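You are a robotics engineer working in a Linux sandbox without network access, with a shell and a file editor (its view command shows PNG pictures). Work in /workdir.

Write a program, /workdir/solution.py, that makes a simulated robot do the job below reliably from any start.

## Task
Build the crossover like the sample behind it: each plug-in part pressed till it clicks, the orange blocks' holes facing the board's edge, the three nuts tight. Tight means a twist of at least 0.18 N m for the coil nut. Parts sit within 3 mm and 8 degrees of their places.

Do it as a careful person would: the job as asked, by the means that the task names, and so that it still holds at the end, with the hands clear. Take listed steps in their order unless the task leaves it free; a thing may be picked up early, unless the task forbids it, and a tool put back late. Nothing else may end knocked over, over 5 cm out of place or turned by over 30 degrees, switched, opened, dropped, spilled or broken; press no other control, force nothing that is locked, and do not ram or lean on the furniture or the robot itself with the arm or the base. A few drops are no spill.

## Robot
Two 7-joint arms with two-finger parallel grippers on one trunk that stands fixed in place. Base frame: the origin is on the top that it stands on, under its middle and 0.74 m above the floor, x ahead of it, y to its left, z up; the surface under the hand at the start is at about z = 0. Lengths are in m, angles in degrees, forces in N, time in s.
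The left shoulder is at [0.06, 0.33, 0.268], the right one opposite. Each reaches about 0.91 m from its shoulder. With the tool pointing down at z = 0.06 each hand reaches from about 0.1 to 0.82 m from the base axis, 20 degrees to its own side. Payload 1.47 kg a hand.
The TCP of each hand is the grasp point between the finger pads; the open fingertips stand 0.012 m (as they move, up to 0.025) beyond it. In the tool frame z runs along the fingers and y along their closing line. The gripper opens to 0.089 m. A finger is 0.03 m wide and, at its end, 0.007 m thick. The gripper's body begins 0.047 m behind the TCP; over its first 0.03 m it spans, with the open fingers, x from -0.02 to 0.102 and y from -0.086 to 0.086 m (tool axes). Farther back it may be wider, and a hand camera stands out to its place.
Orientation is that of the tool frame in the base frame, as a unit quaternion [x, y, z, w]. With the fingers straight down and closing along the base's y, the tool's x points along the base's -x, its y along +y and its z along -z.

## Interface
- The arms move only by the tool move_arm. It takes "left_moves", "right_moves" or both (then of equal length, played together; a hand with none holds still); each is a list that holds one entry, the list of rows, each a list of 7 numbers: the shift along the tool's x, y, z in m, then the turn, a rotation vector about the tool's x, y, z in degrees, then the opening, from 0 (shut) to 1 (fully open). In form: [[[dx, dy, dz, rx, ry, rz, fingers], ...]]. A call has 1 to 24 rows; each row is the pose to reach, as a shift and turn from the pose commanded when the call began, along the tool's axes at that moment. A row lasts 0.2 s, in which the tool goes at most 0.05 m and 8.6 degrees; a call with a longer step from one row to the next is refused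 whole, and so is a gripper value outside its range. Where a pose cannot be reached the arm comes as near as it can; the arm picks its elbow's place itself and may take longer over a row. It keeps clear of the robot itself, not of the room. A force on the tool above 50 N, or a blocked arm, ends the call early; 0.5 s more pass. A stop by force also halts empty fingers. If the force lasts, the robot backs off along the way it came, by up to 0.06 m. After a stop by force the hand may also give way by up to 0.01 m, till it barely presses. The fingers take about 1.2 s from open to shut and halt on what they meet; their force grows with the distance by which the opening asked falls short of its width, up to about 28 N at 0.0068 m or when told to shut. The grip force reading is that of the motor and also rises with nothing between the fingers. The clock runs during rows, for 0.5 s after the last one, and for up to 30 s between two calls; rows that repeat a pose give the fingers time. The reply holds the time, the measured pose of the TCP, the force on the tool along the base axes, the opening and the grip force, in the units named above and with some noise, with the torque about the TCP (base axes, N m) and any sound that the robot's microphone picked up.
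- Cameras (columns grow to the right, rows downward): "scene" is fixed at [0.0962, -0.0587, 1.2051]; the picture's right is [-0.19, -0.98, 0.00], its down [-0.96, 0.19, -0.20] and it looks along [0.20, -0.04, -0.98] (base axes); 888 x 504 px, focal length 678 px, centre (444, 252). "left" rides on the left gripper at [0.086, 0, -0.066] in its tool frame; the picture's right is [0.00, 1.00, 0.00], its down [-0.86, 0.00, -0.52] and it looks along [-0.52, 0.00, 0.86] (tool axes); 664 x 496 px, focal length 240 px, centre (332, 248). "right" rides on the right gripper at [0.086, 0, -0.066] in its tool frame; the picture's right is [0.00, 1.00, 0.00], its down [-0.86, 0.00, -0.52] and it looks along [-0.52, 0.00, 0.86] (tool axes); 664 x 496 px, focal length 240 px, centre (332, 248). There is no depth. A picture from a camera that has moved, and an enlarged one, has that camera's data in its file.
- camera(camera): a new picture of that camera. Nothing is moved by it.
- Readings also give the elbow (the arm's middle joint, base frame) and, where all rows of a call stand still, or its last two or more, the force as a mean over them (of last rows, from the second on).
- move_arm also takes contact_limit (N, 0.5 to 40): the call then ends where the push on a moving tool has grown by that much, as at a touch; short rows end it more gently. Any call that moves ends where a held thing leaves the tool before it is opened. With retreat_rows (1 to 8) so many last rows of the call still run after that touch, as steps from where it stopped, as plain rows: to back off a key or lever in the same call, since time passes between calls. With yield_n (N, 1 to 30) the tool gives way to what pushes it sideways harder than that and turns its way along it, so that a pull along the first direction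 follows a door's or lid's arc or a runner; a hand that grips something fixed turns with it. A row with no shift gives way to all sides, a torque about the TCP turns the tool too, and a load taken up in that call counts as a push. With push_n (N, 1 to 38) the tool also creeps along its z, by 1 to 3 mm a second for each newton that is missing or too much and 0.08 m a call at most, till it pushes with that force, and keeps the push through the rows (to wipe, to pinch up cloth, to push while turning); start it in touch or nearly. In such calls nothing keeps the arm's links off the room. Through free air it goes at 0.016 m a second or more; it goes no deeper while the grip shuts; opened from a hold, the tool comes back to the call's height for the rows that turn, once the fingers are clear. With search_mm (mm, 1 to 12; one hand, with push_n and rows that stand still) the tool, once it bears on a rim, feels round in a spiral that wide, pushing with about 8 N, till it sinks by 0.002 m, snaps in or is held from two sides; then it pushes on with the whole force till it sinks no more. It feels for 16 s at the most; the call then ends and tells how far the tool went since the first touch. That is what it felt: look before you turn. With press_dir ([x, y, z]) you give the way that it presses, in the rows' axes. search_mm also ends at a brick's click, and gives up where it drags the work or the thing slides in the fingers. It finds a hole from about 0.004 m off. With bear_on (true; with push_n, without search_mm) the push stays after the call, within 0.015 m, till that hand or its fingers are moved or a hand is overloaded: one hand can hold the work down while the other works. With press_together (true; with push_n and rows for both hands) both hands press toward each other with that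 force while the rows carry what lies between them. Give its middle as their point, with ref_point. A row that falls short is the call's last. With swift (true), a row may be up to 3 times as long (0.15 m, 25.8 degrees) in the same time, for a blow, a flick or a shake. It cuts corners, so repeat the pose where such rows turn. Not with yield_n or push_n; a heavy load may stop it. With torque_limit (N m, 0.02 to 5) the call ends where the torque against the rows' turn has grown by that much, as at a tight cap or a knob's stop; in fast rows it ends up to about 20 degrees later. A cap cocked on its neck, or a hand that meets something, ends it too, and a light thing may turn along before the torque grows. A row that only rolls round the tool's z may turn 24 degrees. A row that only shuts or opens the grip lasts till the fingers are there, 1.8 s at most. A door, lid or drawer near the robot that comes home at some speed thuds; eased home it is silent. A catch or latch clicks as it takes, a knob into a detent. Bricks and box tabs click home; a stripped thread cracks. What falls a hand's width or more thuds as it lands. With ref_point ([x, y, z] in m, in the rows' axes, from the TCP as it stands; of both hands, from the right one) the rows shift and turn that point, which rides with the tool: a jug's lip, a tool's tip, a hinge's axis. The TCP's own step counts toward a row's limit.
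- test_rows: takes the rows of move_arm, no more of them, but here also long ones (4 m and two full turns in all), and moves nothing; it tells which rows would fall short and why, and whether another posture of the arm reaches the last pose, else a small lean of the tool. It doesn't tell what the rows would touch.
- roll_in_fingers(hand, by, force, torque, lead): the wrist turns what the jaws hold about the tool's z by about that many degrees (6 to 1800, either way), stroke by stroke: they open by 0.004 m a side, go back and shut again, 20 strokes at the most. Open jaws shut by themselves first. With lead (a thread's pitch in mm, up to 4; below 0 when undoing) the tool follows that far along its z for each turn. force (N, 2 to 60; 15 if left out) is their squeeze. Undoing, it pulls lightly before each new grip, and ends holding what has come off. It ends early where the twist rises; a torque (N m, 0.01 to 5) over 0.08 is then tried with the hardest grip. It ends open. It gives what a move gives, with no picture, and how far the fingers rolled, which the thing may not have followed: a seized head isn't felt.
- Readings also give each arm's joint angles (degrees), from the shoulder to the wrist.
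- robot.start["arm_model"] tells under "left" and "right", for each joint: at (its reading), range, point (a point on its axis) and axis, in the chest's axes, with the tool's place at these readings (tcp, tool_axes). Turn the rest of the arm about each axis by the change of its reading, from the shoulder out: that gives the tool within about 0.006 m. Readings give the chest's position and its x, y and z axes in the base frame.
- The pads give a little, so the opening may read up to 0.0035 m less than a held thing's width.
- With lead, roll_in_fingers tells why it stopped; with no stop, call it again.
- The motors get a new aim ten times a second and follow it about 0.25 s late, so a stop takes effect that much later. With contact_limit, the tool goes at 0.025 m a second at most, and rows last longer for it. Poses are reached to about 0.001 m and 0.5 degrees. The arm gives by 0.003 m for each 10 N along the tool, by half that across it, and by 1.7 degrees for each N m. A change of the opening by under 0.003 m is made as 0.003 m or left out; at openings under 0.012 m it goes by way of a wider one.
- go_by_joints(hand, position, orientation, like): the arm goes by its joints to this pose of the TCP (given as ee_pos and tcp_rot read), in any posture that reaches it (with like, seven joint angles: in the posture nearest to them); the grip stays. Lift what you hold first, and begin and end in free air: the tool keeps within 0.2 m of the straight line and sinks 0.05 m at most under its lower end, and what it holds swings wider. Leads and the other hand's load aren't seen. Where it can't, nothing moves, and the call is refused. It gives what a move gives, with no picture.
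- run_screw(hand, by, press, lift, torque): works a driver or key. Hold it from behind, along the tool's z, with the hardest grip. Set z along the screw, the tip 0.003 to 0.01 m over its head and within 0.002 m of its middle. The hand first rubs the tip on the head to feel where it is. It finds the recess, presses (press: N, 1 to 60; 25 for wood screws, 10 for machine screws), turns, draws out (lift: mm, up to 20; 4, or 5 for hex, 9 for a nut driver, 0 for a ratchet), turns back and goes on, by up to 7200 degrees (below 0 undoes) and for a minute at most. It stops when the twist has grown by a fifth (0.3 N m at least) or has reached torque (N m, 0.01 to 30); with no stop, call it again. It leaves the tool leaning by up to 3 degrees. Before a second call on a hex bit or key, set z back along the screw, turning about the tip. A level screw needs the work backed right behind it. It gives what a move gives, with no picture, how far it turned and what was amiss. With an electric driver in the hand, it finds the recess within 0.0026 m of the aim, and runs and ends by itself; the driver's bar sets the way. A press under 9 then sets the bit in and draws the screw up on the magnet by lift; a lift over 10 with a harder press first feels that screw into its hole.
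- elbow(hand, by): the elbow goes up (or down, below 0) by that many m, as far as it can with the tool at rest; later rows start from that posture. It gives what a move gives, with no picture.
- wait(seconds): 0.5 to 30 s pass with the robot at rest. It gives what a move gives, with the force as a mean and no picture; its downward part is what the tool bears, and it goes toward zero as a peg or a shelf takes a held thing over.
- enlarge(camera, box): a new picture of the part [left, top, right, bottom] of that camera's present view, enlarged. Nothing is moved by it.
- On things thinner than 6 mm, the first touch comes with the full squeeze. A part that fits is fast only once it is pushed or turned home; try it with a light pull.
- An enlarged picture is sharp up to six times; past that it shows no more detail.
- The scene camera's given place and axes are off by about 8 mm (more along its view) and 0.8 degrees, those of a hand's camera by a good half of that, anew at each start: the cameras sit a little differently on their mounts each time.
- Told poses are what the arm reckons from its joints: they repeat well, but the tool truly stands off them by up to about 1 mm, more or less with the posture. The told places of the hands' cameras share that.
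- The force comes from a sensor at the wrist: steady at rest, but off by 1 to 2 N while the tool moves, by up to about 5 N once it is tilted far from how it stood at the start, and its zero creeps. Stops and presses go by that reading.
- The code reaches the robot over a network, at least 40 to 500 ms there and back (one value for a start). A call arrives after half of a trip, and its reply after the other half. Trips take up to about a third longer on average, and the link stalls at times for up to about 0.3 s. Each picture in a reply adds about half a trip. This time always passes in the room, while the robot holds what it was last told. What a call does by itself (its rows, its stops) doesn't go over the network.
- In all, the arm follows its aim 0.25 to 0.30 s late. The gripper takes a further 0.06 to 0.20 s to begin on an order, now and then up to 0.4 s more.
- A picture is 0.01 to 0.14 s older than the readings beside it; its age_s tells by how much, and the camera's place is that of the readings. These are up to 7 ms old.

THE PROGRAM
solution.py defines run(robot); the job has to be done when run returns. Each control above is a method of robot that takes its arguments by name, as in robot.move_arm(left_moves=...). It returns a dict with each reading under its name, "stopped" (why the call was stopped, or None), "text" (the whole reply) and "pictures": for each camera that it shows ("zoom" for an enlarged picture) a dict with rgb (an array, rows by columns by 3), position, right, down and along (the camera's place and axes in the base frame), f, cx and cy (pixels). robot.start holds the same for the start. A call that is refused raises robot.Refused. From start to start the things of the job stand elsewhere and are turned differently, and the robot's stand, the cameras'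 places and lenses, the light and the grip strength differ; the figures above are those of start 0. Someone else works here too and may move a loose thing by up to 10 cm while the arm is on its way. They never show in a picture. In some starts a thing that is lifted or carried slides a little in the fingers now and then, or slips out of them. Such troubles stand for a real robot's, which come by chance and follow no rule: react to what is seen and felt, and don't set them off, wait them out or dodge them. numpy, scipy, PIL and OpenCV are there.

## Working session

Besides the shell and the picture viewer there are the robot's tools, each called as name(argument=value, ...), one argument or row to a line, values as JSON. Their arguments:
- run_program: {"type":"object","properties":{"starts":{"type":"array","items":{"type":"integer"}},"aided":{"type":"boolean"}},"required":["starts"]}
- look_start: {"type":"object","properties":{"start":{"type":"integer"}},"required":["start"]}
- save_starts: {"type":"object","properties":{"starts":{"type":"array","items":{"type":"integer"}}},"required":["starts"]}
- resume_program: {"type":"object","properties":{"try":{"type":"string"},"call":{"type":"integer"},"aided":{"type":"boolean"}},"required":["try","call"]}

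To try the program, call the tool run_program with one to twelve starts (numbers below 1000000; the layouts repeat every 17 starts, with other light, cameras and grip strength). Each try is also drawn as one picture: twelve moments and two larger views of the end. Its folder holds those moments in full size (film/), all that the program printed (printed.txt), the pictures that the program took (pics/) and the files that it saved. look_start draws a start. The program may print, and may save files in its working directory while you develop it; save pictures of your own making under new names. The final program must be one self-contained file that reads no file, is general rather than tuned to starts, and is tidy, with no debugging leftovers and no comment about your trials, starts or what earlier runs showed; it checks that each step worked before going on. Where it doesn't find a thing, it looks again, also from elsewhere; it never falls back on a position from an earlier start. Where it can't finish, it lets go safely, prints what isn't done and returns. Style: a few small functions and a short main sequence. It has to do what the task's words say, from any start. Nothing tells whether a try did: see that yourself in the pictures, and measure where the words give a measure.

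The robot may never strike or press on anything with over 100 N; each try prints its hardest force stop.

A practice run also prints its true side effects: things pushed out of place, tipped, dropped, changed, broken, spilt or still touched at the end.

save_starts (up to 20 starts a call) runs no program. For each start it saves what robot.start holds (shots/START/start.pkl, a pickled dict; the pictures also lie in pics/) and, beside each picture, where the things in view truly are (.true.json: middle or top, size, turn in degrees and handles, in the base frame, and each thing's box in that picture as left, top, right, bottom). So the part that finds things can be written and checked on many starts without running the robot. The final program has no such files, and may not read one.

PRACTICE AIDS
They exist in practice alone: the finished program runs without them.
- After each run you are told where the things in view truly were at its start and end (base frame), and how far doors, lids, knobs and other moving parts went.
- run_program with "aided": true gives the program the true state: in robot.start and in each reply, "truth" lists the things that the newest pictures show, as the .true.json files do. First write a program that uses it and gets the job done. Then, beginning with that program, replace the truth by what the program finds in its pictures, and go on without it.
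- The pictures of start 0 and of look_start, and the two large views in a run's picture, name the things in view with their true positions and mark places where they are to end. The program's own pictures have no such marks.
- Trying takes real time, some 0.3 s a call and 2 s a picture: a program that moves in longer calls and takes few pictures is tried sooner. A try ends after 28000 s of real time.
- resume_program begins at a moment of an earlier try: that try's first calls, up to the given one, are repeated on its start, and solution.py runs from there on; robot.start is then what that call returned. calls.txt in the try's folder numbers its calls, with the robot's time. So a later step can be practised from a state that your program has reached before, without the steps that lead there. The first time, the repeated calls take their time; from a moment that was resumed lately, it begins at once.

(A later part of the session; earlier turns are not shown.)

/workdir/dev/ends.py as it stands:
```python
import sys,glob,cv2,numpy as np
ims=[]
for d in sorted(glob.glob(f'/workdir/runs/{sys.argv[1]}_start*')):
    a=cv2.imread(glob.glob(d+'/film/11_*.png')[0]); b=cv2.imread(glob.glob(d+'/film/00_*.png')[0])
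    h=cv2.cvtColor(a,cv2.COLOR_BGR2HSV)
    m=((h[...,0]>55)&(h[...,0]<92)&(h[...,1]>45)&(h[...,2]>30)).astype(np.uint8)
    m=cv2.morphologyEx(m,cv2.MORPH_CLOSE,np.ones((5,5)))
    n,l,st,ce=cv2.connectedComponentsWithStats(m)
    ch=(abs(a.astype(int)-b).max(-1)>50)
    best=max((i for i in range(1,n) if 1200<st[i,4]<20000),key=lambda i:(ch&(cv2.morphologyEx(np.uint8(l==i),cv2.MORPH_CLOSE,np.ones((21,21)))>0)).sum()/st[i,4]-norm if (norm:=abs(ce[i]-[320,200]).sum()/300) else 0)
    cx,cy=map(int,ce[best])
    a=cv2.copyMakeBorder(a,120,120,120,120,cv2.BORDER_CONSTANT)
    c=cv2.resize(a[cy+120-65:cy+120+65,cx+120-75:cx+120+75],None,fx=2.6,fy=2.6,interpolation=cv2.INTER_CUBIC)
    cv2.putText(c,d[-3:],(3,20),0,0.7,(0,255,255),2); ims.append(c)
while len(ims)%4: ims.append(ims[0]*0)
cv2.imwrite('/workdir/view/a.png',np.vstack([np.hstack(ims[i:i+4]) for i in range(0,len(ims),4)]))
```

run_program(
  starts=[525,526,527,528,529,530,531,532,533,534,535,536],
)

```text
start 525: the program ran to its end; ended at 2035 s after 1071 calls; force stops 0; side effects: none; picture: runs/053_start525/film.png
truly, at the start (base frame, m): crossover board middle [0.272, 0.083, 0.026], turned -98.0 degrees; large coil middle [0.296, 0.475, 0.016], turned -115.0 degrees; medium coil middle [0.564, 0.325, 0.014], turned -54.0 degrees; small coil middle [0.087, 0.226, 0.011], turned -112.0 degrees; coil nut middle [0.355, 0.304, 0.009], turned -98.0 degrees; coil nut middle [0.417, 0.373, 0.009], turned -32.0 degrees; coil nut middle [0.497, 0.385, 0.009], turned 73.0 degrees; round capacitor middle [0.403, -0.201, 0.013], turned 3.0 degrees; round capacitor middle [0.429, 0.064, 0.013], turned 110.0 degrees; film capacitor middle [0.319, -0.332, 0.009], turned 51.0 degrees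; film capacitor middle [0.454, -0.248, 0.007], turned -179.0 degrees; power resistor middle [0.506, -0.339, 0.006], turned -89.0 degrees; power resistor middle [0.547, 0.224, 0.006], turned 163.0 degrees; terminal block middle [0.327, -0.13, 0.011], turned -66.0 degrees; terminal block middle [0.449, -0.115, 0.008], turned -155.0 degrees; terminal block middle [0.136, -0.208, 0.008], turned -30.0 degrees
truly, at the end (base frame, m): crossover board middle [0.272, 0.083, 0.026], turned -98.0 degrees; large coil middle [0.34, 0.177, 0.026], turned -118.0 degrees; medium coil middle [0.327, 0.083, 0.023], turned -85.0 degrees; small coil middle [0.316, -0.002, 0.021], turned -9.0 degrees; coil nut middle [0.34, 0.177, 0.05], turned -166.0 degrees; coil nut middle [0.327, 0.084, 0.045], turned -93.0 degrees; coil nut middle [0.316, -0.002, 0.04], turned 119.0 degrees; round capacitor middle [0.269, 0.154, 0.031], turned -46.0 degrees; round capacitor middle [0.276, 0.206, 0.031], turned 1.0 degrees; film capacitor middle [0.262, 0.097, 0.025], turned -98.0 degrees; film capacitor middle [0.254, 0.04, 0.022], turned -97.0 degrees; power resistor middle [0.229, -0.024, 0.019], turned -98.0 degrees; power resistor middle [0.267, -0.029, 0.019], turned -98.0 degrees; terminal block middle [0.212, 0.162, 0.021], turned -98.0 degrees; terminal block middle [0.219, 0.213, 0.021], turned -98.0 degrees; terminal block middle [0.205, 0.11, 0.021], turned -98.0 degrees
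Setback: the round capacitor does not go into its place
Setback: the fingers did not get the power resistor
Setback: the power resistor is no longer there
Setback: found no way to bring the small coil to its place
Setback: found no way to bring the small coil to its place
Setback: the coil nut slipped out

start 526: the program ran to its end; ended at 2018 s after 1131 calls; force stops 0; side effects: none; picture: runs/053_start526/film.png
truly, at the start (base frame, m): crossover board middle [0.223, -0.04, 0.026], turned 175.0 degrees; large coil middle [0.41, 0.118, 0.016], turned -172.0 degrees; medium coil middle [0.237, 0.297, 0.014], turned -154.0 degrees; small coil middle [0.367, 0.296, 0.011], turned 159.0 degrees; coil nut middle [0.472, 0.235, 0.009], turned -50.0 degrees; coil nut middle [0.366, 0.384, 0.009], turned -110.0 degrees; coil nut middle [0.481, 0.368, 0.009], turned 44.0 degrees; round capacitor middle [0.189, -0.227, 0.013], turned 77.0 degrees; round capacitor middle [0.35, -0.316, 0.013], turned 134.0 degrees; film capacitor middle [0.414, -0.31, 0.009], turned -54.0 degrees; film capacitor middle [0.434, -0.081, 0.007], turned 133.0 degrees; power resistor middle [0.317, -0.454, 0.006], turned 41.0 degrees; power resistor middle [0.307, 0.104, 0.006], turned -25.0 degrees; terminal block middle [0.251, -0.209, 0.008], turned -122.0 degrees; terminal block middle [0.302, -0.196, 0.011], turned -78.0 degrees; terminal block middle [0.362, -0.256, 0.011], turned -40.0 degrees
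truly, at the end (base frame, m): crossover board middle [0.223, -0.04, 0.026], turned 175.0 degrees; large coil middle [0.32, -0.103, 0.026], turned 153.0 degrees; medium coil middle [0.226, -0.096, 0.023], turned 177.0 degrees; small coil middle [0.14, -0.089, 0.021], turned 67.0 degrees; coil nut middle [0.32, -0.103, 0.05], turned -58.0 degrees; coil nut middle [0.14, -0.088, 0.04], turned 158.0 degrees; coil nut middle [0.226, -0.095, 0.045], turned -56.0 degrees; round capacitor middle [0.345, -0.038, 0.031], turned 72.0 degrees; round capacitor middle [0.293, -0.033, 0.031], turned 38.0 degrees; film capacitor middle [0.236, -0.029, 0.025], turned 175.0 degrees; film capacitor middle [0.179, -0.024, 0.022], turned -5.0 degrees; power resistor middle [0.113, -0.003, 0.019], turned -5.0 degrees; power resistor middle [0.11, -0.04, 0.019], turned 175.0 degrees; terminal block middle [0.298, 0.024, 0.021], turned 175.0 degrees; terminal block middle [0.246, 0.029, 0.021], turned 175.0 degrees; terminal block middle [0.35, 0.02, 0.021], turned 175.0 degrees
Setback: the level link does not click
Setback: the rows must be a list of 1 to 24 entries
Setback: found no medium coil
Setback: the fingers did not get the medium coil

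start 527: the program ran to its end; ended at 2638 s after 1367 calls; force stops 0; side effects: none; picture: runs/053_start527/film.png
truly, at the start (base frame, m): crossover board middle [0.253, -0.121, 0.026], turned -89.0 degrees; large coil middle [0.107, -0.129, 0.016], turned -177.0 degrees; medium coil middle [0.178, 0.098, 0.014], turned 33.0 degrees; small coil middle [0.165, 0.265, 0.011], turned 178.0 degrees; coil nut middle [0.372, 0.061, 0.009], turned -75.0 degrees; coil nut middle [0.272, 0.158, 0.009], turned -109.0 degrees; coil nut middle [0.401, 0.27, 0.009], turned -167.0 degrees; round capacitor middle [0.339, -0.521, 0.013], turned 37.0 degrees; film capacitor middle [0.371, -0.349, 0.009], turned 159.0 degrees; film capacitor middle [0.423, -0.497, 0.007], turned -168.0 degrees; power resistor middle [0.153, -0.379, 0.006], turned -31.0 degrees; power resistor middle [0.429, 0.182, 0.006], turned -16.0 degrees; terminal block middle [0.107, -0.243, 0.011], turned -88.0 degrees; terminal block middle [0.278, -0.323, 0.011], turned -101.0 degrees; terminal block middle [0.295, -0.366, 0.008], turned -167.0 degrees; level link middle [0.349, -0.585, 0.007], turned -33.0 degrees
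truly, at the end (base frame, m): crossover board middle [0.253, -0.121, 0.026], turned -89.0 degrees; large coil middle [0.307, -0.018, 0.026], turned -164.0 degrees; medium coil middle [0.309, -0.112, 0.023], turned -14.0 degrees; small coil middle [0.31, -0.198, 0.021], turned -102.0 degrees; coil nut middle [0.307, -0.019, 0.05], turned -134.0 degrees; coil nut middle [0.308, -0.112, 0.045], turned -164.0 degrees; coil nut middle [0.309, -0.198, 0.04], turned 127.0 degrees; round capacitor middle [0.24, -0.052, 0.031], turned 42.0 degrees; round capacitor middle [0.239, 0.0, 0.031], turned -167.0 degrees; film capacitor middle [0.241, -0.11, 0.025], turned -89.0 degrees; film capacitor middle [0.242, -0.167, 0.022], turned 91.0 degrees; power resistor middle [0.265, -0.233, 0.019], turned -89.0 degrees; power resistor middle [0.227, -0.234, 0.019], turned -89.0 degrees; terminal block middle [0.181, 0.0, 0.021], turned -89.0 degrees; terminal block middle [0.182, -0.052, 0.021], turned -89.0 degrees; terminal block middle [0.183, -0.104, 0.021], turned -89.0 degrees
Setback: found no way to bring the terminal block to its place
Setback: the round capacitor has moved
Setback: the level link does not click
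Setback: found no power resistor where one seemed to be
Setback: found no way to bring the round capacitor to its place
Setback: the level link slipped out
Setback: the level link does not click
Setback: found no way to bring the round capacitor to its place
Setback: found no way to bring the terminal block to its place
Setback: found no way to bring the round capacitor to its place
Setback: found no way to bring the round capacitor to its place
Setback: found no way to bring the round capacitor to its place
Setback: found no free way for the arm

start 528: the program ran to its end; ended at 2415 s after 1268 calls; force stops 0; side effects: none; picture: runs/053_start528/film.png
truly, at the start (base frame, m): crossover board middle [0.3, -0.1, 0.026], turned -90.0 degrees; large coil middle [0.136, 0.165, 0.016], turned -169.0 degrees; medium coil middle [0.461, -0.064, 0.014], turned -72.0 degrees; small coil middle [0.141, -0.031, 0.011], turned 171.0 degrees; coil nut middle [0.472, 0.046, 0.009], turned 90.0 degrees; coil nut middle [0.304, 0.097, 0.009], turned -6.0 degrees; coil nut middle [0.349, 0.107, 0.009], turned -78.0 degrees; round capacitor middle [0.298, -0.514, 0.013], turned -31.0 degrees; round capacitor middle [0.334, -0.299, 0.013], turned -10.0 degrees; film capacitor middle [0.218, -0.431, 0.009], turned 170.0 degrees; film capacitor middle [0.145, -0.105, 0.007], turned 14.0 degrees; power resistor middle [0.144, -0.449, 0.006], turned -141.0 degrees; power resistor middle [0.494, 0.148, 0.006], turned -172.0 degrees; terminal block middle [0.226, -0.306, 0.011], turned -102.0 degrees; terminal block middle [0.434, -0.338, 0.011], turned -103.0 degrees; terminal block middle [0.271, -0.452, 0.008], turned -76.0 degrees
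truly, at the end (base frame, m): crossover board middle [0.299, -0.101, 0.026], turned -90.0 degrees; large coil middle [0.354, 0.002, 0.026], turned -152.0 degrees; medium coil middle [0.355, -0.093, 0.023], turned -105.0 degrees; small coil middle [0.354, -0.179, 0.021], turned 142.0 degrees; coil nut middle [0.354, -0.179, 0.04], turned 30.0 degrees; coil nut middle [0.355, -0.093, 0.045], turned -153.0 degrees; coil nut middle [0.355, 0.001, 0.05], turned -71.0 degrees; round capacitor middle [0.288, -0.031, 0.031], turned 26.0 degrees; round capacitor middle [0.288, 0.021, 0.031], turned 35.0 degrees; film capacitor middle [0.288, -0.089, 0.025], turned 90.0 degrees; film capacitor middle [0.287, -0.146, 0.022], turned 90.0 degrees; power resistor middle [0.271, -0.212, 0.019], turned -90.0 degrees; power resistor middle [0.309, -0.213, 0.019], turned -90.0 degrees; terminal block middle [0.23, -0.03, 0.021], turned -90.0 degrees; terminal block middle [0.23, 0.022, 0.021], turned -90.0 degrees; terminal block middle [0.23, -0.082, 0.021], turned -90.0 degrees
Setback: the round capacitor slipped out
Setback: the fingers did not get the power resistor
Setback: something lies where the power resistor was to be set down
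Setback: the level link does not click
Setback: the level link does not click
Setback: found no round capacitor
Setback: the coil nut slipped out

start 529: the program ran to its end; ended at 2005 s after 1027 calls; force stops 0; side effects: none; picture: runs/053_start529/film.png
truly, at the start (base frame, m): crossover board middle [0.3, -0.2, 0.026], turned -90.0 degrees; large coil middle [0.324, 0.221, 0.016], turned 96.0 degrees; medium coil middle [0.285, 0.05, 0.014], turned 26.0 degrees; small coil middle [0.601, 0.125, 0.011], turned 54.0 degrees; coil nut middle [0.352, -0.002, 0.009], turned -114.0 degrees; coil nut middle [0.406, -0.001, 0.009], turned -15.0 degrees; coil nut middle [0.418, 0.072, 0.009], turned -176.0 degrees; round capacitor middle [0.104, -0.506, 0.013], turned -50.0 degrees; round capacitor middle [0.158, -0.168, 0.013], turned -137.0 degrees; film capacitor middle [0.492, -0.529, 0.009], turned 43.0 degrees; film capacitor middle [0.52, -0.42, 0.007], turned -166.0 degrees; power resistor middle [0.426, -0.456, 0.006], turned -132.0 degrees; power resistor middle [0.153, 0.043, 0.006], turned 146.0 degrees; terminal block middle [0.243, -0.47, 0.008], turned -144.0 degrees; terminal block middle [0.358, -0.409, 0.008], turned -28.0 degrees; terminal block middle [0.272, -0.55, 0.011], turned -42.0 degrees
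truly, at the end (base frame, m): crossover board middle [0.299, -0.2, 0.026], turned -90.0 degrees; large coil middle [0.354, -0.098, 0.026], turned 94.0 degrees; medium coil middle [0.354, -0.193, 0.023], turned 6.0 degrees; small coil middle [0.355, -0.278, 0.021], turned -5.0 degrees; coil nut middle [0.354, -0.098, 0.05], turned -163.0 degrees; coil nut middle [0.354, -0.192, 0.045], turned -72.0 degrees; coil nut middle [0.354, -0.278, 0.04], turned 126.0 degrees; round capacitor middle [0.287, -0.13, 0.031], turned 42.0 degrees; round capacitor middle [0.287, -0.078, 0.031], turned 99.0 degrees; film capacitor middle [0.287, -0.188, 0.025], turned -90.0 degrees; film capacitor middle [0.287, -0.245, 0.022], turned 90.0 degrees; power resistor middle [0.309, -0.312, 0.019], turned 90.0 degrees; power resistor middle [0.271, -0.312, 0.019], turned 90.0 degrees; terminal block middle [0.229, -0.13, 0.021], turned -90.0 degrees; terminal block middle [0.229, -0.078, 0.021], turned -90.0 degrees; terminal block middle [0.229, -0.182, 0.021], turned -89.0 degrees
Setback: the fingers did not get the power resistor
Setback: the round capacitor slipped out
Setback: the power resistor is no longer there

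start 530: the program ran to its end; ended at 2156 s after 1207 calls; force stops 0; side effects: none; picture: runs/053_start530/film.png
truly, at the start (base frame, m): crossover board middle [0.266, 0.027, 0.026], turned -84.0 degrees; large coil middle [0.228, 0.37, 0.016], turned 76.0 degrees; medium coil middle [0.047, 0.2, 0.014], turned 34.0 degrees; small coil middle [0.548, 0.19, 0.011], turned 64.0 degrees; coil nut middle [0.444, 0.186, 0.009], turned -53.0 degrees; coil nut middle [0.488, 0.269, 0.009], turned -128.0 degrees; coil nut middle [0.36, 0.358, 0.009], turned -122.0 degrees; round capacitor middle [0.39, -0.265, 0.013], turned -104.0 degrees; round capacitor middle [0.098, -0.073, 0.013], turned -109.0 degrees; film capacitor middle [0.28, -0.265, 0.009], turned 125.0 degrees; film capacitor middle [0.432, -0.203, 0.007], turned 167.0 degrees; power resistor middle [0.23, -0.421, 0.006], turned 100.0 degrees; power resistor middle [0.352, 0.484, 0.006], turned -103.0 degrees; terminal block middle [0.143, -0.177, 0.011], turned -93.0 degrees; terminal block middle [0.452, -0.289, 0.011], turned -95.0 degrees; terminal block middle [0.34, -0.29, 0.011], turned -74.0 degrees
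truly, at the end (base frame, m): crossover board middle [0.264, 0.027, 0.026], turned -84.0 degrees; large coil middle [0.309, 0.134, 0.026], turned -179.0 degrees; medium coil middle [0.318, 0.039, 0.023], turned -131.0 degrees; small coil middle [0.327, -0.046, 0.021], turned -37.0 degrees; coil nut middle [0.309, 0.134, 0.05], turned -114.0 degrees; coil nut middle [0.318, 0.04, 0.045], turned -178.0 degrees; coil nut middle [0.326, -0.045, 0.04], turned 142.0 degrees; round capacitor middle [0.24, 0.147, 0.031], turned -112.0 degrees; round capacitor middle [0.245, 0.095, 0.031], turned 163.0 degrees; film capacitor middle [0.251, 0.038, 0.025], turned 96.0 degrees; film capacitor middle [0.256, -0.019, 0.022], turned 95.0 degrees; power resistor middle [0.247, -0.087, 0.019], turned -85.0 degrees; power resistor middle [0.285, -0.084, 0.019], turned 96.0 degrees; terminal block middle [0.182, 0.142, 0.021], turned -85.0 degrees; terminal block middle [0.192, 0.038, 0.021], turned -84.0 degrees; terminal block middle [0.187, 0.09, 0.021], turned -84.0 degrees
Setback: the red film capacitor slipped out
Setback: the round capacitor slipped out
Setback: the power resistor does not go into its place
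Setback: the power resistor is no longer there
Setback: the small coil slipped out
Setback: the small coil slipped out

start 531: the program ran to its end; ended at 1957 s after 996 calls; force stops 0; side effects: none; picture: runs/053_start531/film.png
truly, at the start (base frame, m): crossover board middle [0.273, -0.123, 0.026], turned -92.0 degrees; large coil middle [0.175, 0.216, 0.016], turned -42.0 degrees; medium coil middle [0.391, 0.361, 0.014], turned -5.0 degrees; small coil middle [0.222, 0.132, 0.011], turned 97.0 degrees; coil nut middle [0.35, 0.155, 0.009], turned -71.0 degrees; coil nut middle [0.417, 0.073, 0.009], turned -116.0 degrees; coil nut middle [0.373, 0.203, 0.009], turned 89.0 degrees; round capacitor middle [0.428, -0.078, 0.013], turned -44.0 degrees; round capacitor middle [0.409, -0.218, 0.013], turned -73.0 degrees; film capacitor middle [0.46, -0.15, 0.009], turned 84.0 degrees; film capacitor middle [0.32, -0.587, 0.007], turned -169.0 degrees; power resistor middle [0.142, -0.389, 0.006], turned -78.0 degrees; power resistor middle [0.428, 0.004, 0.006], turned -120.0 degrees; terminal block middle [0.208, -0.323, 0.011], turned -66.0 degrees; terminal block middle [0.295, -0.374, 0.008], turned -150.0 degrees; terminal block middle [0.191, -0.367, 0.008], turned 81.0 degrees
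truly, at the end (base frame, m): crossover board middle [0.273, -0.123, 0.026], turned -92.0 degrees; large coil middle [0.332, -0.023, 0.026], turned -178.0 degrees; medium coil middle [0.329, -0.117, 0.023], turned 115.0 degrees; small coil middle [0.327, -0.204, 0.021], turned 73.0 degrees; coil nut middle [0.329, -0.117, 0.045], turned -158.0 degrees; coil nut middle [0.331, -0.023, 0.05], turned 160.0 degrees; coil nut middle [0.326, -0.203, 0.04], turned 17.0 degrees; round capacitor middle [0.265, -0.001, 0.031], turned -52.0 degrees; round capacitor middle [0.263, -0.053, 0.031], turned 143.0 degrees; film capacitor middle [0.262, -0.111, 0.025], turned 88.0 degrees; film capacitor middle [0.26, -0.168, 0.022], turned -92.0 degrees; power resistor middle [0.242, -0.234, 0.019], turned -92.0 degrees; power resistor middle [0.28, -0.236, 0.019], turned 88.0 degrees; terminal block middle [0.204, -0.103, 0.021], turned -92.0 degrees; terminal block middle [0.207, 0.001, 0.021], turned -92.0 degrees; terminal block middle [0.205, -0.051, 0.021], turned -92.0 degrees
Setback: the fingers did not get the terminal block

start 532: the program ran to its end; ended at 1859 s after 975 calls; force stops 0; side effects: none; picture: runs/053_start532/film.png
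truly, at the start (base frame, m): crossover board middle [0.3, 0.3, 0.026], turned -90.0 degrees; large coil middle [0.61, 0.549, 0.016], turned 138.0 degrees; medium coil middle [0.324, 0.694, 0.014], turned 98.0 degrees; small coil middle [0.134, 0.52, 0.011], turned 130.0 degrees; coil nut middle [0.325, 0.498, 0.009], turned 120.0 degrees; coil nut middle [0.448, 0.545, 0.009], turned -58.0 degrees; coil nut middle [0.436, 0.759, 0.009], turned 164.0 degrees; round capacitor middle [0.37, -0.104, 0.013], turned 151.0 degrees; round capacitor middle [0.128, 0.233, 0.013], turned -74.0 degrees; film capacitor middle [0.519, -0.005, 0.009], turned 177.0 degrees; film capacitor middle [0.329, 0.1, 0.007], turned 5.0 degrees; power resistor middle [0.424, 0.017, 0.006], turned -162.0 degrees; power resistor middle [0.396, 0.627, 0.006], turned -132.0 degrees; terminal block middle [0.169, 0.076, 0.011], turned -103.0 degrees; terminal block middle [0.313, -0.011, 0.011], turned -103.0 degrees; terminal block middle [0.161, 0.002, 0.011], turned -103.0 degrees
truly, at the end (base frame, m): crossover board middle [0.303, 0.299, 0.026], turned -91.0 degrees; large coil middle [0.36, 0.4, 0.026], turned 138.0 degrees; medium coil middle [0.359, 0.306, 0.023], turned -3.0 degrees; small coil middle [0.356, 0.219, 0.021], turned 20.0 degrees; coil nut middle [0.36, 0.4, 0.05], turned 65.0 degrees; coil nut middle [0.358, 0.306, 0.045], turned -157.0 degrees; coil nut middle [0.357, 0.22, 0.04], turned 67.0 degrees; round capacitor middle [0.293, 0.369, 0.031], turned 113.0 degrees; round capacitor middle [0.294, 0.421, 0.031], turned 96.0 degrees; film capacitor middle [0.292, 0.311, 0.025], turned -91.0 degrees; film capacitor middle [0.29, 0.254, 0.022], turned -91.0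 degrees; power resistor middle [0.311, 0.187, 0.019], turned 89.0 degrees; power resistor middle [0.273, 0.188, 0.019], turned -91.0 degrees; terminal block middle [0.234, 0.318, 0.021], turned -91.0 degrees; terminal block middle [0.235, 0.37, 0.021], turned -91.0 degrees; terminal block middle [0.236, 0.422, 0.021], turned -92.0 degrees
Setback: the fingers did not get the red film capacitor
Setback: found no way to bring the terminal block to its place
Setback: the level link slipped out

start 533: the program ran to its end; ended at 1769 s after 943 calls; force stops 0; side effects: none; picture: runs/053_start533/film.png
truly, at the start (base frame, m): crossover board middle [0.263, -0.093, 0.026], turned -170.0 degrees; large coil middle [0.603, 0.138, 0.016], turned 66.0 degrees; medium coil middle [0.332, 0.183, 0.014], turned 165.0 degrees; coil nut middle [0.328, 0.093, 0.009], turned 51.0 degrees; coil nut middle [0.5, 0.146, 0.009], turned -129.0 degrees; coil nut middle [0.348, 0.271, 0.009], turned -86.0 degrees; round capacitor middle [0.372, -0.251, 0.013], turned 100.0 degrees; round capacitor middle [0.233, -0.253, 0.013], turned -15.0 degrees; film capacitor middle [0.44, -0.302, 0.009], turned -1.0 degrees; film capacitor middle [0.506, -0.384, 0.007], turned 64.0 degrees; power resistor middle [0.372, -0.539, 0.006], turned 15.0 degrees; power resistor middle [0.229, 0.143, 0.006], turned 172.0 degrees; terminal block middle [0.307, -0.262, 0.011], turned -122.0 degrees; terminal block middle [0.406, -0.393, 0.011], turned -114.0 degrees; terminal block middle [0.347, -0.349, 0.008], turned 142.0 degrees; level link middle [0.319, -0.43, 0.007], turned 161.0 degrees
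truly, at the end (base frame, m): crossover board middle [0.262, -0.092, 0.026], turned -170.0 degrees; large coil middle [0.372, -0.127, 0.026], turned -80.0 degrees; medium coil middle [0.281, -0.145, 0.023], turned 114.0 degrees; small coil middle [0.195, -0.16, 0.021], turned -37.0 degrees; coil nut middle [0.372, -0.128, 0.05], turned -42.0 degrees; coil nut middle [0.28, -0.145, 0.045], turned -153.0 degrees; coil nut middle [0.195, -0.16, 0.04], turned -163.0 degrees; round capacitor middle [0.329, -0.068, 0.031], turned -26.0 degrees; round capacitor middle [0.38, -0.058, 0.031], turned -12.0 degrees; film capacitor middle [0.272, -0.078, 0.025], turned -170.0 degrees; film capacitor middle [0.216, -0.088, 0.022], turned -170.0 degrees; power resistor middle [0.147, -0.085, 0.019], turned 10.0 degrees; power resistor middle [0.154, -0.122, 0.019], turned 10.0 degrees; terminal block middle [0.37, -0.001, 0.021], turned -170.0 degrees; terminal block middle [0.267, -0.02, 0.021], turned -170.0 degrees; terminal block middle [0.318, -0.011, 0.021], turned -170.0 degrees

start 534: the program ran to its end; ended at 2054 s after 1152 calls; force stops 0; side effects: none; picture: runs/053_start534/film.png
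truly, at the start (base frame, m): crossover board middle [0.293, 0.099, 0.026], turned -91.0 degrees; large coil middle [0.365, 0.546, 0.016], turned 112.0 degrees; medium coil middle [0.11, 0.446, 0.014], turned -58.0 degrees; small coil middle [0.289, 0.349, 0.011], turned -66.0 degrees; coil nut middle [0.357, 0.338, 0.009], turned 84.0 degrees; coil nut middle [0.409, 0.301, 0.009], turned -126.0 degrees; coil nut middle [0.339, 0.421, 0.009], turned -111.0 degrees; round capacitor middle [0.538, -0.11, 0.013], turned -131.0 degrees; round capacitor middle [0.122, -0.192, 0.013], turned -64.0 degrees; film capacitor middle [0.384, -0.151, 0.009], turned 6.0 degrees; film capacitor middle [0.252, -0.315, 0.007], turned 131.0 degrees; power resistor middle [0.578, -0.249, 0.006], turned 91.0 degrees; power resistor middle [0.477, 0.252, 0.006], turned -146.0 degrees; terminal block middle [0.355, -0.102, 0.008], turned 124.0 degrees; terminal block middle [0.302, -0.084, 0.011], turned -116.0 degrees; terminal block middle [0.195, -0.198, 0.011], turned -85.0 degrees
truly, at the end (base frame, m): crossover board middle [0.293, 0.099, 0.026], turned -91.0 degrees; large coil middle [0.35, 0.2, 0.026], turned 56.0 degrees; medium coil middle [0.348, 0.106, 0.023], turned 28.0 degrees; small coil middle [0.347, 0.02, 0.021], turned 43.0 degrees; coil nut middle [0.348, 0.106, 0.045], turned 2.0 degrees; coil nut middle [0.349, 0.2, 0.05], turned -161.0 degrees; coil nut middle [0.346, 0.02, 0.04], turned 123.0 degrees; round capacitor middle [0.282, 0.169, 0.031], turned -78.0 degrees; round capacitor middle [0.283, 0.221, 0.031], turned 75.0 degrees; film capacitor middle [0.281, 0.111, 0.025], turned -92.0 degrees; film capacitor middle [0.28, 0.054, 0.022], turned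 89.0 degrees; power resistor middle [0.263, -0.012, 0.019], turned 89.0 degrees; power resistor middle [0.301, -0.013, 0.019], turned -91.0 degrees; terminal block middle [0.225, 0.222, 0.021], turned -91.0 degrees; terminal block middle [0.224, 0.17, 0.021], turned -91.0 degrees; terminal block middle [0.223, 0.118, 0.021], turned -91.0 degrees
Setback: the round capacitor slipped out
Setback: the level link does not click
Setback: the level link does not click

start 535: the program ran to its end; ended at 1901 s after 996 calls; force stops 0; side effects: none; picture: runs/053_start535/film.png
truly, at the start (base frame, m): crossover board middle [0.281, -0.053, 0.026], turned -92.0 degrees; large coil middle [0.063, 0.114, 0.016], turned -144.0 degrees; medium coil middle [0.334, 0.225, 0.014], turned 14.0 degrees; small coil middle [0.272, 0.35, 0.011], turned 4.0 degrees; coil nut middle [0.435, -0.007, 0.009], turned 69.0 degrees; coil nut middle [0.413, 0.151, 0.009], turned -84.0 degrees; coil nut middle [0.456, 0.272, 0.009], turned 91.0 degrees; round capacitor middle [0.165, -0.447, 0.013], turned -81.0 degrees; round capacitor middle [0.264, -0.559, 0.013], turned -99.0 degrees; film capacitor middle [0.477, -0.212, 0.009], turned -159.0 degrees; film capacitor middle [0.215, -0.52, 0.007], turned 14.0 degrees; power resistor middle [0.178, -0.283, 0.006], turned -17.0 degrees; power resistor middle [0.417, -0.081, 0.006], turned 108.0 degrees; terminal block middle [0.259, -0.273, 0.008], turned -27.0 degrees; terminal block middle [0.383, -0.312, 0.011], turned -142.0 degrees; terminal block middle [0.277, -0.46, 0.011], turned -88.0 degrees
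truly, at the end (base frame, m): crossover board middle [0.281, -0.054, 0.026], turned -92.0 degrees; large coil middle [0.341, 0.046, 0.026], turned 151.0 degrees; medium coil middle [0.337, -0.047, 0.023], turned -3.0 degrees; small coil middle [0.333, -0.133, 0.021], turned -12.0 degrees; coil nut middle [0.337, -0.048, 0.045], turned -50.0 degrees; coil nut middle [0.333, -0.134, 0.04], turned -136.0 degrees; coil nut middle [0.341, 0.046, 0.05], turned 23.0 degrees; round capacitor middle [0.275, 0.069, 0.031], turned 120.0 degrees; round capacitor middle [0.272, 0.017, 0.031], turned -62.0 degrees; film capacitor middle [0.27, -0.041, 0.025], turned 88.0 degrees; film capacitor middle [0.267, -0.098, 0.022], turned -93.0 degrees; power resistor middle [0.249, -0.164, 0.019], turned -92.0 degrees; power resistor middle [0.287, -0.166, 0.019], turned -92.0 degrees; terminal block middle [0.212, -0.033, 0.021], turned -93.0 degrees; terminal block middle [0.214, 0.019, 0.021], turned -92.0 degrees; terminal block middle [0.217, 0.071, 0.021], turned -92.0 degrees
Setback: found no way to bring the terminal block to its place
Setback: the terminal block slipped out
Setback: the coil nut slipped out

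start 536: the program ran to its end; ended at 2290 s after 1191 calls; force stops 1, the hardest at 50 N; side effects: none; picture: runs/053_start536/film.png
truly, at the start (base frame, m): crossover board middle [0.3, -0.1, 0.026], turned -90.0 degrees; large coil middle [0.136, -0.107, 0.016], turned 165.0 degrees; medium coil middle [0.397, 0.337, 0.014], turned -66.0 degrees; small coil middle [0.159, 0.214, 0.011], turned 161.0 degrees; coil nut middle [0.339, 0.139, 0.009], turned -18.0 degrees; coil nut middle [0.291, 0.102, 0.009], turned 73.0 degrees; coil nut middle [0.46, 0.088, 0.009], turned 10.0 degrees; round capacitor middle [0.428, -0.507, 0.013], turned 157.0 degrees; round capacitor middle [0.448, -0.078, 0.013], turned -24.0 degrees; film capacitor middle [0.411, -0.316, 0.009], turned 123.0 degrees; film capacitor middle [0.359, -0.531, 0.007], turned -57.0 degrees; power resistor middle [0.411, -0.424, 0.006], turned -58.0 degrees; power resistor middle [0.188, 0.101, 0.006], turned -156.0 degrees; terminal block middle [0.256, -0.323, 0.011], turned -110.0 degrees; terminal block middle [0.358, -0.341, 0.011], turned -102.0 degrees; terminal block middle [0.274, -0.47, 0.008], turned -69.0 degrees
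truly, at the end (base frame, m): crossover board middle [0.291, -0.084, 0.026], turned -90.0 degrees; large coil middle [0.347, 0.018, 0.026], turned -148.0 degrees; medium coil middle [0.347, -0.077, 0.023], turned 13.0 degrees; small coil middle [0.346, -0.163, 0.021], turned 157.0 degrees; coil nut middle [0.346, -0.077, 0.045], turned -91.0 degrees; coil nut middle [0.347, 0.017, 0.05], turned 33.0 degrees; coil nut middle [0.346, -0.163, 0.04], turned -42.0 degrees; round capacitor middle [0.28, -0.014, 0.031], turned 39.0 degrees; round capacitor middle [0.28, 0.038, 0.031], turned -105.0 degrees; film capacitor middle [0.279, -0.072, 0.025], turned -90.0 degrees; film capacitor middle [0.279, -0.129, 0.022], turned -91.0 degrees; power resistor middle [0.262, -0.196, 0.019], turned 90.0 degrees; power resistor middle [0.3, -0.196, 0.019], turned -90.0 degrees; terminal block middle [0.222, 0.038, 0.021], turned -90.0 degrees; terminal block middle [0.222, -0.014, 0.021], turned -90.0 degrees; terminal block middle [0.221, -0.066, 0.021], turned -91.0 degrees
Setback: the board has moved
Setback: the level link does not click
Setback: the level link does not click
```

```bash
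cd /workdir; python dev/ends.py 053; cat src/c_arm.py | sed -n 1,400p
```

```text
# ---------------------------------------------------------------- the arms

LINKS = [(0, 0, 0), (0, 0, 293), (52.5, 0, 0), (-77.5, 0, 342.5), (0, 0, 0), (-76, 0, 97), (0, 0, 150)]
LINK_BALLS = {
    1: [(0, 65, 0, 58), (0, 60, 70, 54), (0, 20, 135, 56), (0, 0, 195, 54)],
    2: [(0, 0, -50, 54), (35, 35, 0, 60)],
    3: [(0, -60, 0, 60), (-40, -65, 50, 56), (-77, -45, 95, 58), (-77, 0, 140, 52)],
    4: [(0, 0, -150, 50), (0, -45, -85, 36), (0, -62, -40, 40), (0, -45, 0, 48)],
    5: [(0, 0, 0, 48), (-40, 0, 5, 48), (-80, 0, 2, 43), (-76, 0, 40, 44), (-76, 0, 80, 46)],
}
SHOULDER_BALLS, WRIST_BALLS = 4, 8
BODY_BALLS = ([(x, y, -66, 21) for x in (-6, 17) for y in (-34, 0, 34)]
              + [(0, -17, -100, 40), (0, 17, -100, 40), (0, 0, -135, 44), (58, 0, -100, 20), (92, 0, -83, 25)]
              + [(-42, y, z, 18) for y in (-15, 15) for z in (-97, -112)])
FIXED_BALLS = ([(60, y, z, 42 + z / 20) for y in (-330, 330) for z in range(40, 300, 47)]
               + [(0, 0, 30, 50), (0, 0, 90, 45)])
BASES = [prism(shift(60, y), 140, 140, 320, 70) for y in (-330, 330)]
MAST = [prism(shift(), 110, 110, 100, 55), prism(shift(-15), 180, 64, 120), prism(shift(), 50, 50, 2000, 25)]
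FIXTURES = BASES + MAST
FINGER_HALF_WIDTH, FINGER_THICKNESS = 16, 7
FULL_OPENING = 89
EASY_TWIST = 60
PARKED = np.array([0, -14, 0, 74, 0, 120, 0.0])
JOINT_EFFORT = np.array([1, 1, 1, 1, 0.6, 0.6, 0.3])
LEVEL_HAND = np.eye(7) + np.outer([0, -1, 0, 1, 0, 0, 0], np.eye(7)[5])  # the wrist makes up for shoulder and elbow


def fingertips(opening):
    """How far the fingertips stand beyond the TCP."""
    return np.sqrt(55 ** 2 - (opening / 2 - 9) ** 2) - 29.7


def hand_balls(opening):
    finger = ([(x, 3.5, back, 3.5) for x in np.linspace(-13, 13, 5) for back in (3, 9)]
              + [(x, 6.5, back, 7) for x in (-10, 0, 10) for back in (17, 26, 35)]
              + [(0, 8, 46, 11), (0, 20, 60, 13), (0, 30, 74, 13)])
    return np.array([(x, side * (opening / 2 + out), fingertips(opening) - back, radius)
                     for side in (-1, 1) for x, out, back, radius in finger] + BODY_BALLS)


def twist(joints):
    """How far the upper arm and the forearm are rolled."""
    return 0.5 * abs(joints[..., 2]) + 0.4 * abs(joints[..., 4])


class Arm:
    """One arm: its kinematics, its shape, and moves that are checked against the bench."""

    def __init__(self, cell, name):
        self.cell, self.name = cell, name
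        model = cell.robot.start["arm_model"][name]
        self.shoulder = 1000 * (np.array(model["point"][0]) + cell.robot.start["chest position"])
        self.signs = np.where(np.arange(7) % 2, 1, np.sign(model["axis"][0][2]))
        self.limits = np.transpose(model["range"])
        self.mount, self.white = np.eye(4), None  # the camera's corrections
        self.trim = np.eye(4)  # makes the tool's pose agree with the latest picture
        self.trail = []  # the detour by which it came here

    def read(self, key):
        return np.array(self.cell.reading[f"{self.name}_{key}"])

    @property
    def tool(self):
        return pose_of(1000 * self.read("ee_pos"), Rotation.from_quat(self.read("tcp_rot"))) @ self.trim

    @property
    def joints(self):
        return self.read("joint angles") * self.signs

    @property
    def opening(self):
        return 1000 * float(self.read("grip_width"))

    def frames(self, joints):
        """The seven joint frames and the tool's."""
        frame, frames = shift(*self.shoulder), []
        for j, link in enumerate(LINKS):
            frames.append(frame @ turn("zy"[j % 2], joints[..., j]))
            frame = frames[-1] @ shift(*link)
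        return frames + [frame @ turn("z", 180)]

    def postures(self, tool):
        """Joint angles that reach a pose, solved in closed form for many angles of the last joint."""
        q7 = np.repeat(np.arange(-162, 163, 3.0), 2)
        wrist = tool @ turn("z", 180 - q7) @ shift(*-np.add(LINKS[5], LINKS[6]))
        reach = np.einsum("nij,ni->nj", wrist[:, :3, :3], wrist[:, :3, 3] - self.shoulder)
        upper, fore = np.add(LINKS[1], LINKS[2]), np.array(LINKS[3])
        with np.errstate(invalid="ignore"):
            bend = np.arccos(((reach ** 2).sum(1) - upper @ upper - fore @ fore) / (2 * norm(upper) * norm(fore)))
            q4 = np.degrees(bend) + bearing(upper[0], upper[2]) - bearing(fore[0], fore[2])
            span = turn("y", -q4)[:, :3, :3] @ upper + fore
            q5 = np.degrees(np.arcsin(-reach[:, 1] / span[:, 0]))
        q5[1::2] = 180 - q5[1::2]
        q6 = bearing(span[:, 0] * np.cos(np.radians(q5)), span[:, 2]) - bearing(reach[:, 0], reach[:, 2])
        ball = wrist @ turn("y", -q6) @ turn("z", -q5) @ turn("y", -q4)
        q2 = bearing(np.hypot(ball[:, 0, 2], ball[:, 1, 2]), ball[:, 2, 2])
        joints = np.c_[bearing(ball[:, 1, 2], ball[:, 0, 2]), q2, bearing(ball[:, 2, 1], -ball[:, 2, 0]),
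                       q4, q5, q6, q7]
        joints = np.r_[joints, joints * [1, -1, 1, 1, 1, 1, 1] + [180, 0, 180, 0, 0, 0, 0]]
        joints = (joints + 180) % 360 - 180
        return joints[self.allowed(joints)]

    def slack(self, joints):
        return np.minimum(joints - self.limits[0], self.limits[1] - joints).min(-1)

    def allowed(self, joints):
        """Off the joints' ends, with the elbow bent, and the wrist not high over the shoulder."""
        shoulder, elbow = joints[..., 1], joints[..., 3]
        return ((self.slack(joints) > 10) & (abs(joints[..., 0]) < 140) & (elbow > 38) & (elbow < 166)
                & (shoulder > np.where(elbow > 135, -60, -35)))

    def strain(self, joints):
        """How awkward a posture is: twisted, near a joint's end or far from the present one."""
        return (twist(joints) + 3 * np.maximum(30 - self.slack(joints), 0)
                + 5 * np.maximum(joints[:, 3] - 150, 0) + 80 * (joints[:, 5] < 0)
                + 0.3 * abs(joints - self.joints) @ JOINT_EFFORT)

    def balls(self, joints, opening):
        """The links and the hand with its load as two sets of balls."""
        frames = self.frames(joints)
        mirror = np.array([1, self.signs[0], 1, 1])
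        links = [carry_balls(frames[j], balls * mirror) for j, balls in LINK_BALLS.items()]
        hand = hand_balls(opening)
        if (pick := self.cell.holding) and pick.arm is self:
            hand = np.r_[[[*inv(pick.hold)[:3, 3], norm(pick.kind.size) / 2.3]], hand]
        return np.concatenate(links, -2), carry_balls(frames[7], hand)

    def room(self, joints, opening, other_joints):
        """The narrowest gap between the arm and anything else, for each posture."""
        links, hand = self.balls(joints, opening)
        other_links, other_hand = self.other.balls(other_joints, self.other.opening)
        moving = np.concatenate([links[:, SHOULDER_BALLS:], hand], 1)
        bulk = moving[:, moving[0, :, 3] > 10]
        fingers = hand[:, :-len(BODY_BALLS)]
        off_bases = gap_to_prisms(fingers, BASES) - fingers[..., 3] - 22 * (fingers[..., 2].min(1, keepdims=True) > 45)
        return np.min([self.cell.gap(moving), gap_between(bulk, np.r_[other_links, other_hand]) - 30,
                       gap_between(hand[:, hand[0, :, 3] > 5], links[:, :-WRIST_BALLS]) - 25, off_bases.min(1)], 0)

    @property
    def other(self):
        return next(arm for arm in self.cell.arms if arm is not self)

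    def posture_for(self, tool, opening, margin, rise=0, any_wrist=False):
        """(strain, joints) of the easiest free posture `rise` above a pose from which it sinks onto that pose."""
        if self.cell.gap(carry_balls(tool, hand_balls(opening))) < margin:
            return None
        low, high = self.postures(tool), self.postures(shift(z=rise) @ tool)
        high = high[(high[:, 5] > 8) | any_wrist]
        if not len(low) or not len(high):
            return None
        high = high[np.argsort(self.strain(high))[::2][:24]]
        change = abs(high[:, None] - low).max(-1)
        room = np.minimum(self.room(high, opening, PARKED), self.room(low[change.argmin(1)], opening, PARKED))
        strain = self.strain(high) + 8 * np.maximum(margin + 6 - room, 0)
        strain[(room < margin) | (change.min(1) > 8 + rise / 3)] = np.inf
        return (strain.min(), high[strain.argmin()]) if np.isfinite(strain.min()) else None

    def way_is_free(self, start, goal):
        """Whether the straight way in joint space keeps a margin, which may shrink towards its ends."""
        way = np.linspace(start, goal, int(abs(goal - start) @ JOINT_EFFORT / 6) + 3)
        hand = self.balls(way, self.opening)[1]
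        room = np.minimum(self.room(way, self.opening, self.other.joints), (hand[..., 2] - hand[..., 3]).min(1) - 40)
        gone = np.r_[0, np.cumsum(norm(np.diff(self.frames(way)[7][:, :3, 3], axis=0), axis=1))]
        near_end = [min(room[i], 0) + 0.5 * max(room[i], 0) + 0.1 * abs(gone - gone[i]) for i in (0, -1)]
        return (room >= np.minimum(np.min(near_end, 0), 18) - 0.1).all()

    def route(self, goal, direct):
        """Postures that lead to the goal, found by growing a tree from either end."""
        if direct and self.way_is_free(self.joints, goal):
            return [goal]
        trees, random = ([[self.joints]], [[goal]]), self.cell.random
        for via in reversed(self.trail):
            if self.way_is_free(trees[0][-1][-1], via):
                trees[0].append(trees[0][-1] + [via])
        for count in range(500):
            spread = 4 + count / 4
            via = self.joints + (0.5 + random.uniform(-0.5, 0.5) * min(spread / 15, 1)) * (goal - self.joints)
            if count > 250:  # a narrow place: feel on from where one of the trees has got to
                spread, via = 35, random.choice([way[-1] for way in trees[count % 2]])
            via += spread * random.normal([0, -0.4, 0, -0.3, 0, 0, 0], [0.6, 0.5, 0.3, 0.5, 0.3, 0.3, 0.6]) @ LEVEL_HAND
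            if not self.allowed(via) or self.room(via[None], self.opening, self.other.joints) < 20:
                continue
            ways = [min(tree, key=lambda way: abs(way[-1] - via) @ JOINT_EFFORT) for tree in trees]
            free = [self.way_is_free(way[-1], via) for way in ways]
            if all(free):
                return ways[0][1:] + [via] + ways[1][::-1]
            if any(free):
                trees[free.index(True)].append(ways[free.index(True)] + [via])
        raise Trouble("found no free way for the arm")

    def swing(self, start, goal):
        """A straight move in joint space; in short pieces where the tool strays, leans far or is refused."""
        frames = self.frames(np.linspace(start, goal, 15))
        path, leans = frames[7][:, :3, 3], frames[7][:, 2, 2].max() > -0.55
        strays = norm(path - np.linspace(path[0], path[-1], 15), axis=1).max() > 150
        sags = path[:, 2].min() < min(path[0, 2], path[-1, 2]) - 35
        step, self.trim = abs(goal - start).max(), np.eye(4)
        if step < 28 or not (leans or strays or sags or min(goal[5], start[5]) < 0):
            try:
                reply = self.cell.call("go_by_joints", hand=self.name, position=(path[-1] / 1000).tolist(),
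                                       orientation=Rotation.from_matrix(frames[7][-1, :3, :3]).as_quat().tolist(),
                                       like=(goal * self.signs).tolist())
            except self.cell.robot.Refused:
                if step < 14:
                    raise
            else:
                if reply["stopped"]:
                    raise Trouble("the arm did not get to where it was sent")
                if norm((self.frames(self.joints)[3] - frames[3][-1])[:3, 3]) > 80:
                    raise Astray("the arm took another posture")
                return
        self.swing(start, (start + goal) / 2)
        self.swing((start + goal) / 2, goal)

    def travel(self, goal):
        for attempt in range(4):
            try:
                way = [self.joints, *self.route(goal, direct=not attempt)]
                self.trail = way[1:-1]
                for start, end in pairwise(way):
                    self.swing(start, end)
                return
            except (self.cell.robot.Refused, Astray):
                continue
        raise Trouble("the arm refused every way")

    def park(self):
        if abs(self.joints - PARKED)[:6].max() > 12:
            self.travel(PARKED)

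    def go(self, joints):
        self.other.park()
        self.cell.active = self
        self.travel(joints)

    def slide(self, target, opening, step=30, **options):
        """A short straight move; an opening of 0 holds on with the full grip."""
        move = six_of(inv(self.tool) @ target)
        count = int(max(norm(move[:3]) / step, norm(move[3:]) / 6)) + 1
        return self.rows([move * (k + 1) / count for k in range(count)], opening, **options)

    def rows(self, moves, opening, **options):
        rows = [[*(move[:3] / 1000), *move[3:], min(opening / FULL_OPENING, 1)] for move in moves]
        return self.cell.call("move_arm", **{f"{self.name}_moves": [np.array(rows).tolist()]}, **options)

    def grip(self, opening):
        return self.rows([np.zeros(6)] * 2, opening)
```

View /workdir/view/a.png

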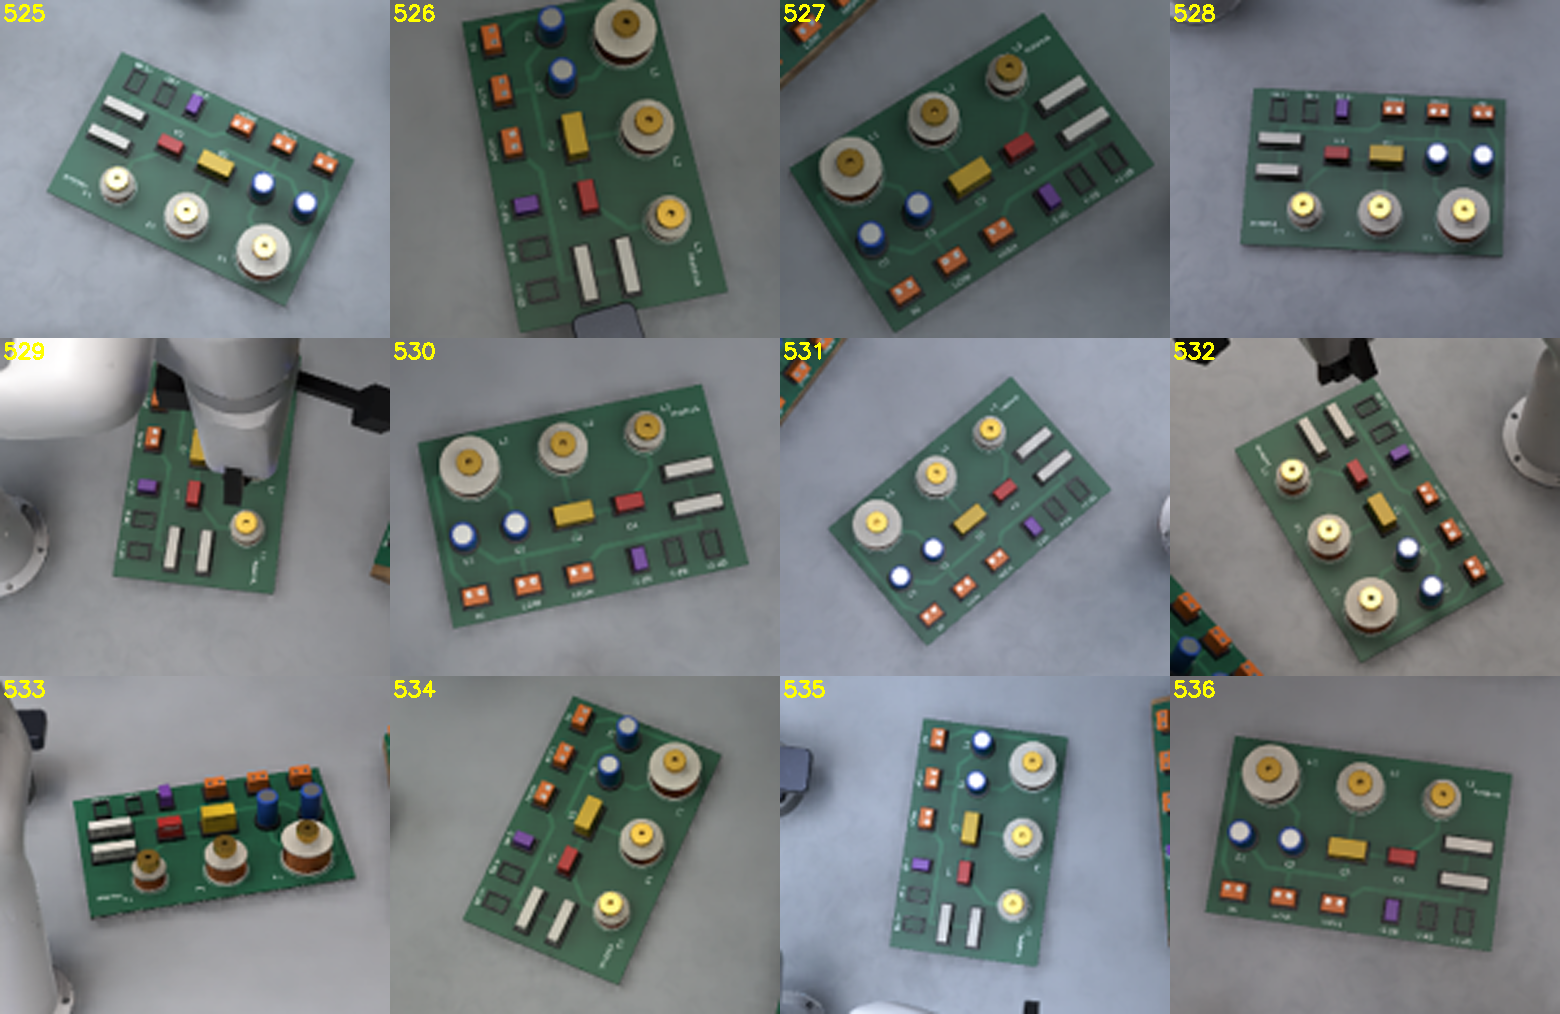

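```bash
cd /workdir/runs; ls 053_start536 | head; head -5 053_start536/calls.txt; grep -n -i -E "force|stop" 053_start536/calls.txt | head -20; echo; grep -n -i -E "refus|1 to 24" 053_start526/calls.txt | head; cat ../dev/rerun.py
```

```text
calls.txt
film
film.png
pics
printed.txt
solution.py
1 1.1 s move_arm
2 2.7 s move_arm
3 6.9 s go_by_joints
4 8.3 s go_by_joints
5 9.6 s wait

"""Replays the vision of a run that has no logs."""
import sys;sys.path.insert(0,'/workdir/dev')
from state import *
import json
from PIL import Image
def real_balls(v,w=60):
    a=v.arm;q=a.postures(v.told@inv(CAMERA_MOUNT));q=q[q[:,5]>8]
    v.balls=np.r_[carry_balls(v.told@inv(CAMERA_MOUNT),hand_balls(w)),FIXED_BALLS]
    if len(q):
        q=q[(twist(q)+3*np.maximum(30-a.slack(q),0)).argmin()]
        v.balls=np.vstack([*a.balls(q,w),*a.other.balls(PARKED,60),FIXED_BALLS])
def names(run): return sorted([(int(f.split('/')[-1].split('_')[0]),f.split('_')[-1][:-5]) for f in glob.glob(run+'/pics/*.json')])
def view_of(run,c,n,cam=None):
    f=glob.glob(f'{run}/pics/{n:03d}_*.json')[0];j=json.load(open(f));j['rgb']=np.array(Image.open(f[:-4]+'png').convert('RGB'))
    if cam is None: cam=[k for m,k in names(run) if m<=n and k in('left','right')][-1]
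    v=View(c.arms[cam=='right'],j);v.n=n;real_balls(v);return v
def observe(c,v):
    c.picture=lambda arm,point=None: v
    return c.observe(v.arm)
def setup(run,verbose=True):
    m=Mock(int(run.split('start')[1])%17);c=Cell(m);c.active=c.arms[0]
    N=[(n,k) for n,k in names(run) if n>0];first_zoom=next(n for n,k in N if k=='zoom')
    sight={a:[] for a in c.arms};done=set()
    for n,k in N:
        if n>first_zoom-3 or k=='zoom': break
        v=view_of(run,c,n,k);p=observe(c,v);a=v.arm
        if a not in done and (b:=find_board(p)) is not None:
            if c.board is None: c.board=levelled(b,BOARD_TOP);c.update_map()
            if norm(v.eye-b[:3,3])<300: sight[a].append((v,b))
        if a not in done and len(sight[a])>=3 and (len(sight[a])==4 or norm(v.eye-c.board[:3,3])>300):
            c.board=calibrate(a,sight[a]);done.add(a);c.update_map()
            if verbose: print('calibrated',a.name,n,six_of(a.mount),a.white)
    c.seats=make_seats(LINK_SLOTS[0]);c.N=N;c.upto=n
    return c
def plist(c): return ' '.join(sorted(f"{p.kind.name[:3]}({p.pose[0,3]:.0f},{p.pose[1,3]:.0f})" for p in c.parts))
def draw(view,pts,col=(0,0,255),a=None):
    if a is None: a=np.ascontiguousarray(np.uint8(255*(view.raw[...,::-1]/255)**.7))
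    for p in view.pixels(pts):
        if abs(p).max()<5000: cv2.circle(a,tuple(np.int32(p*16)),16,col,-1,cv2.LINE_AA,4)
    return a
def outline(v,kind,pose): return carry(pose,part_outline(kind)((inv(pose)@v.pose)[:3,3])[:,0])
```

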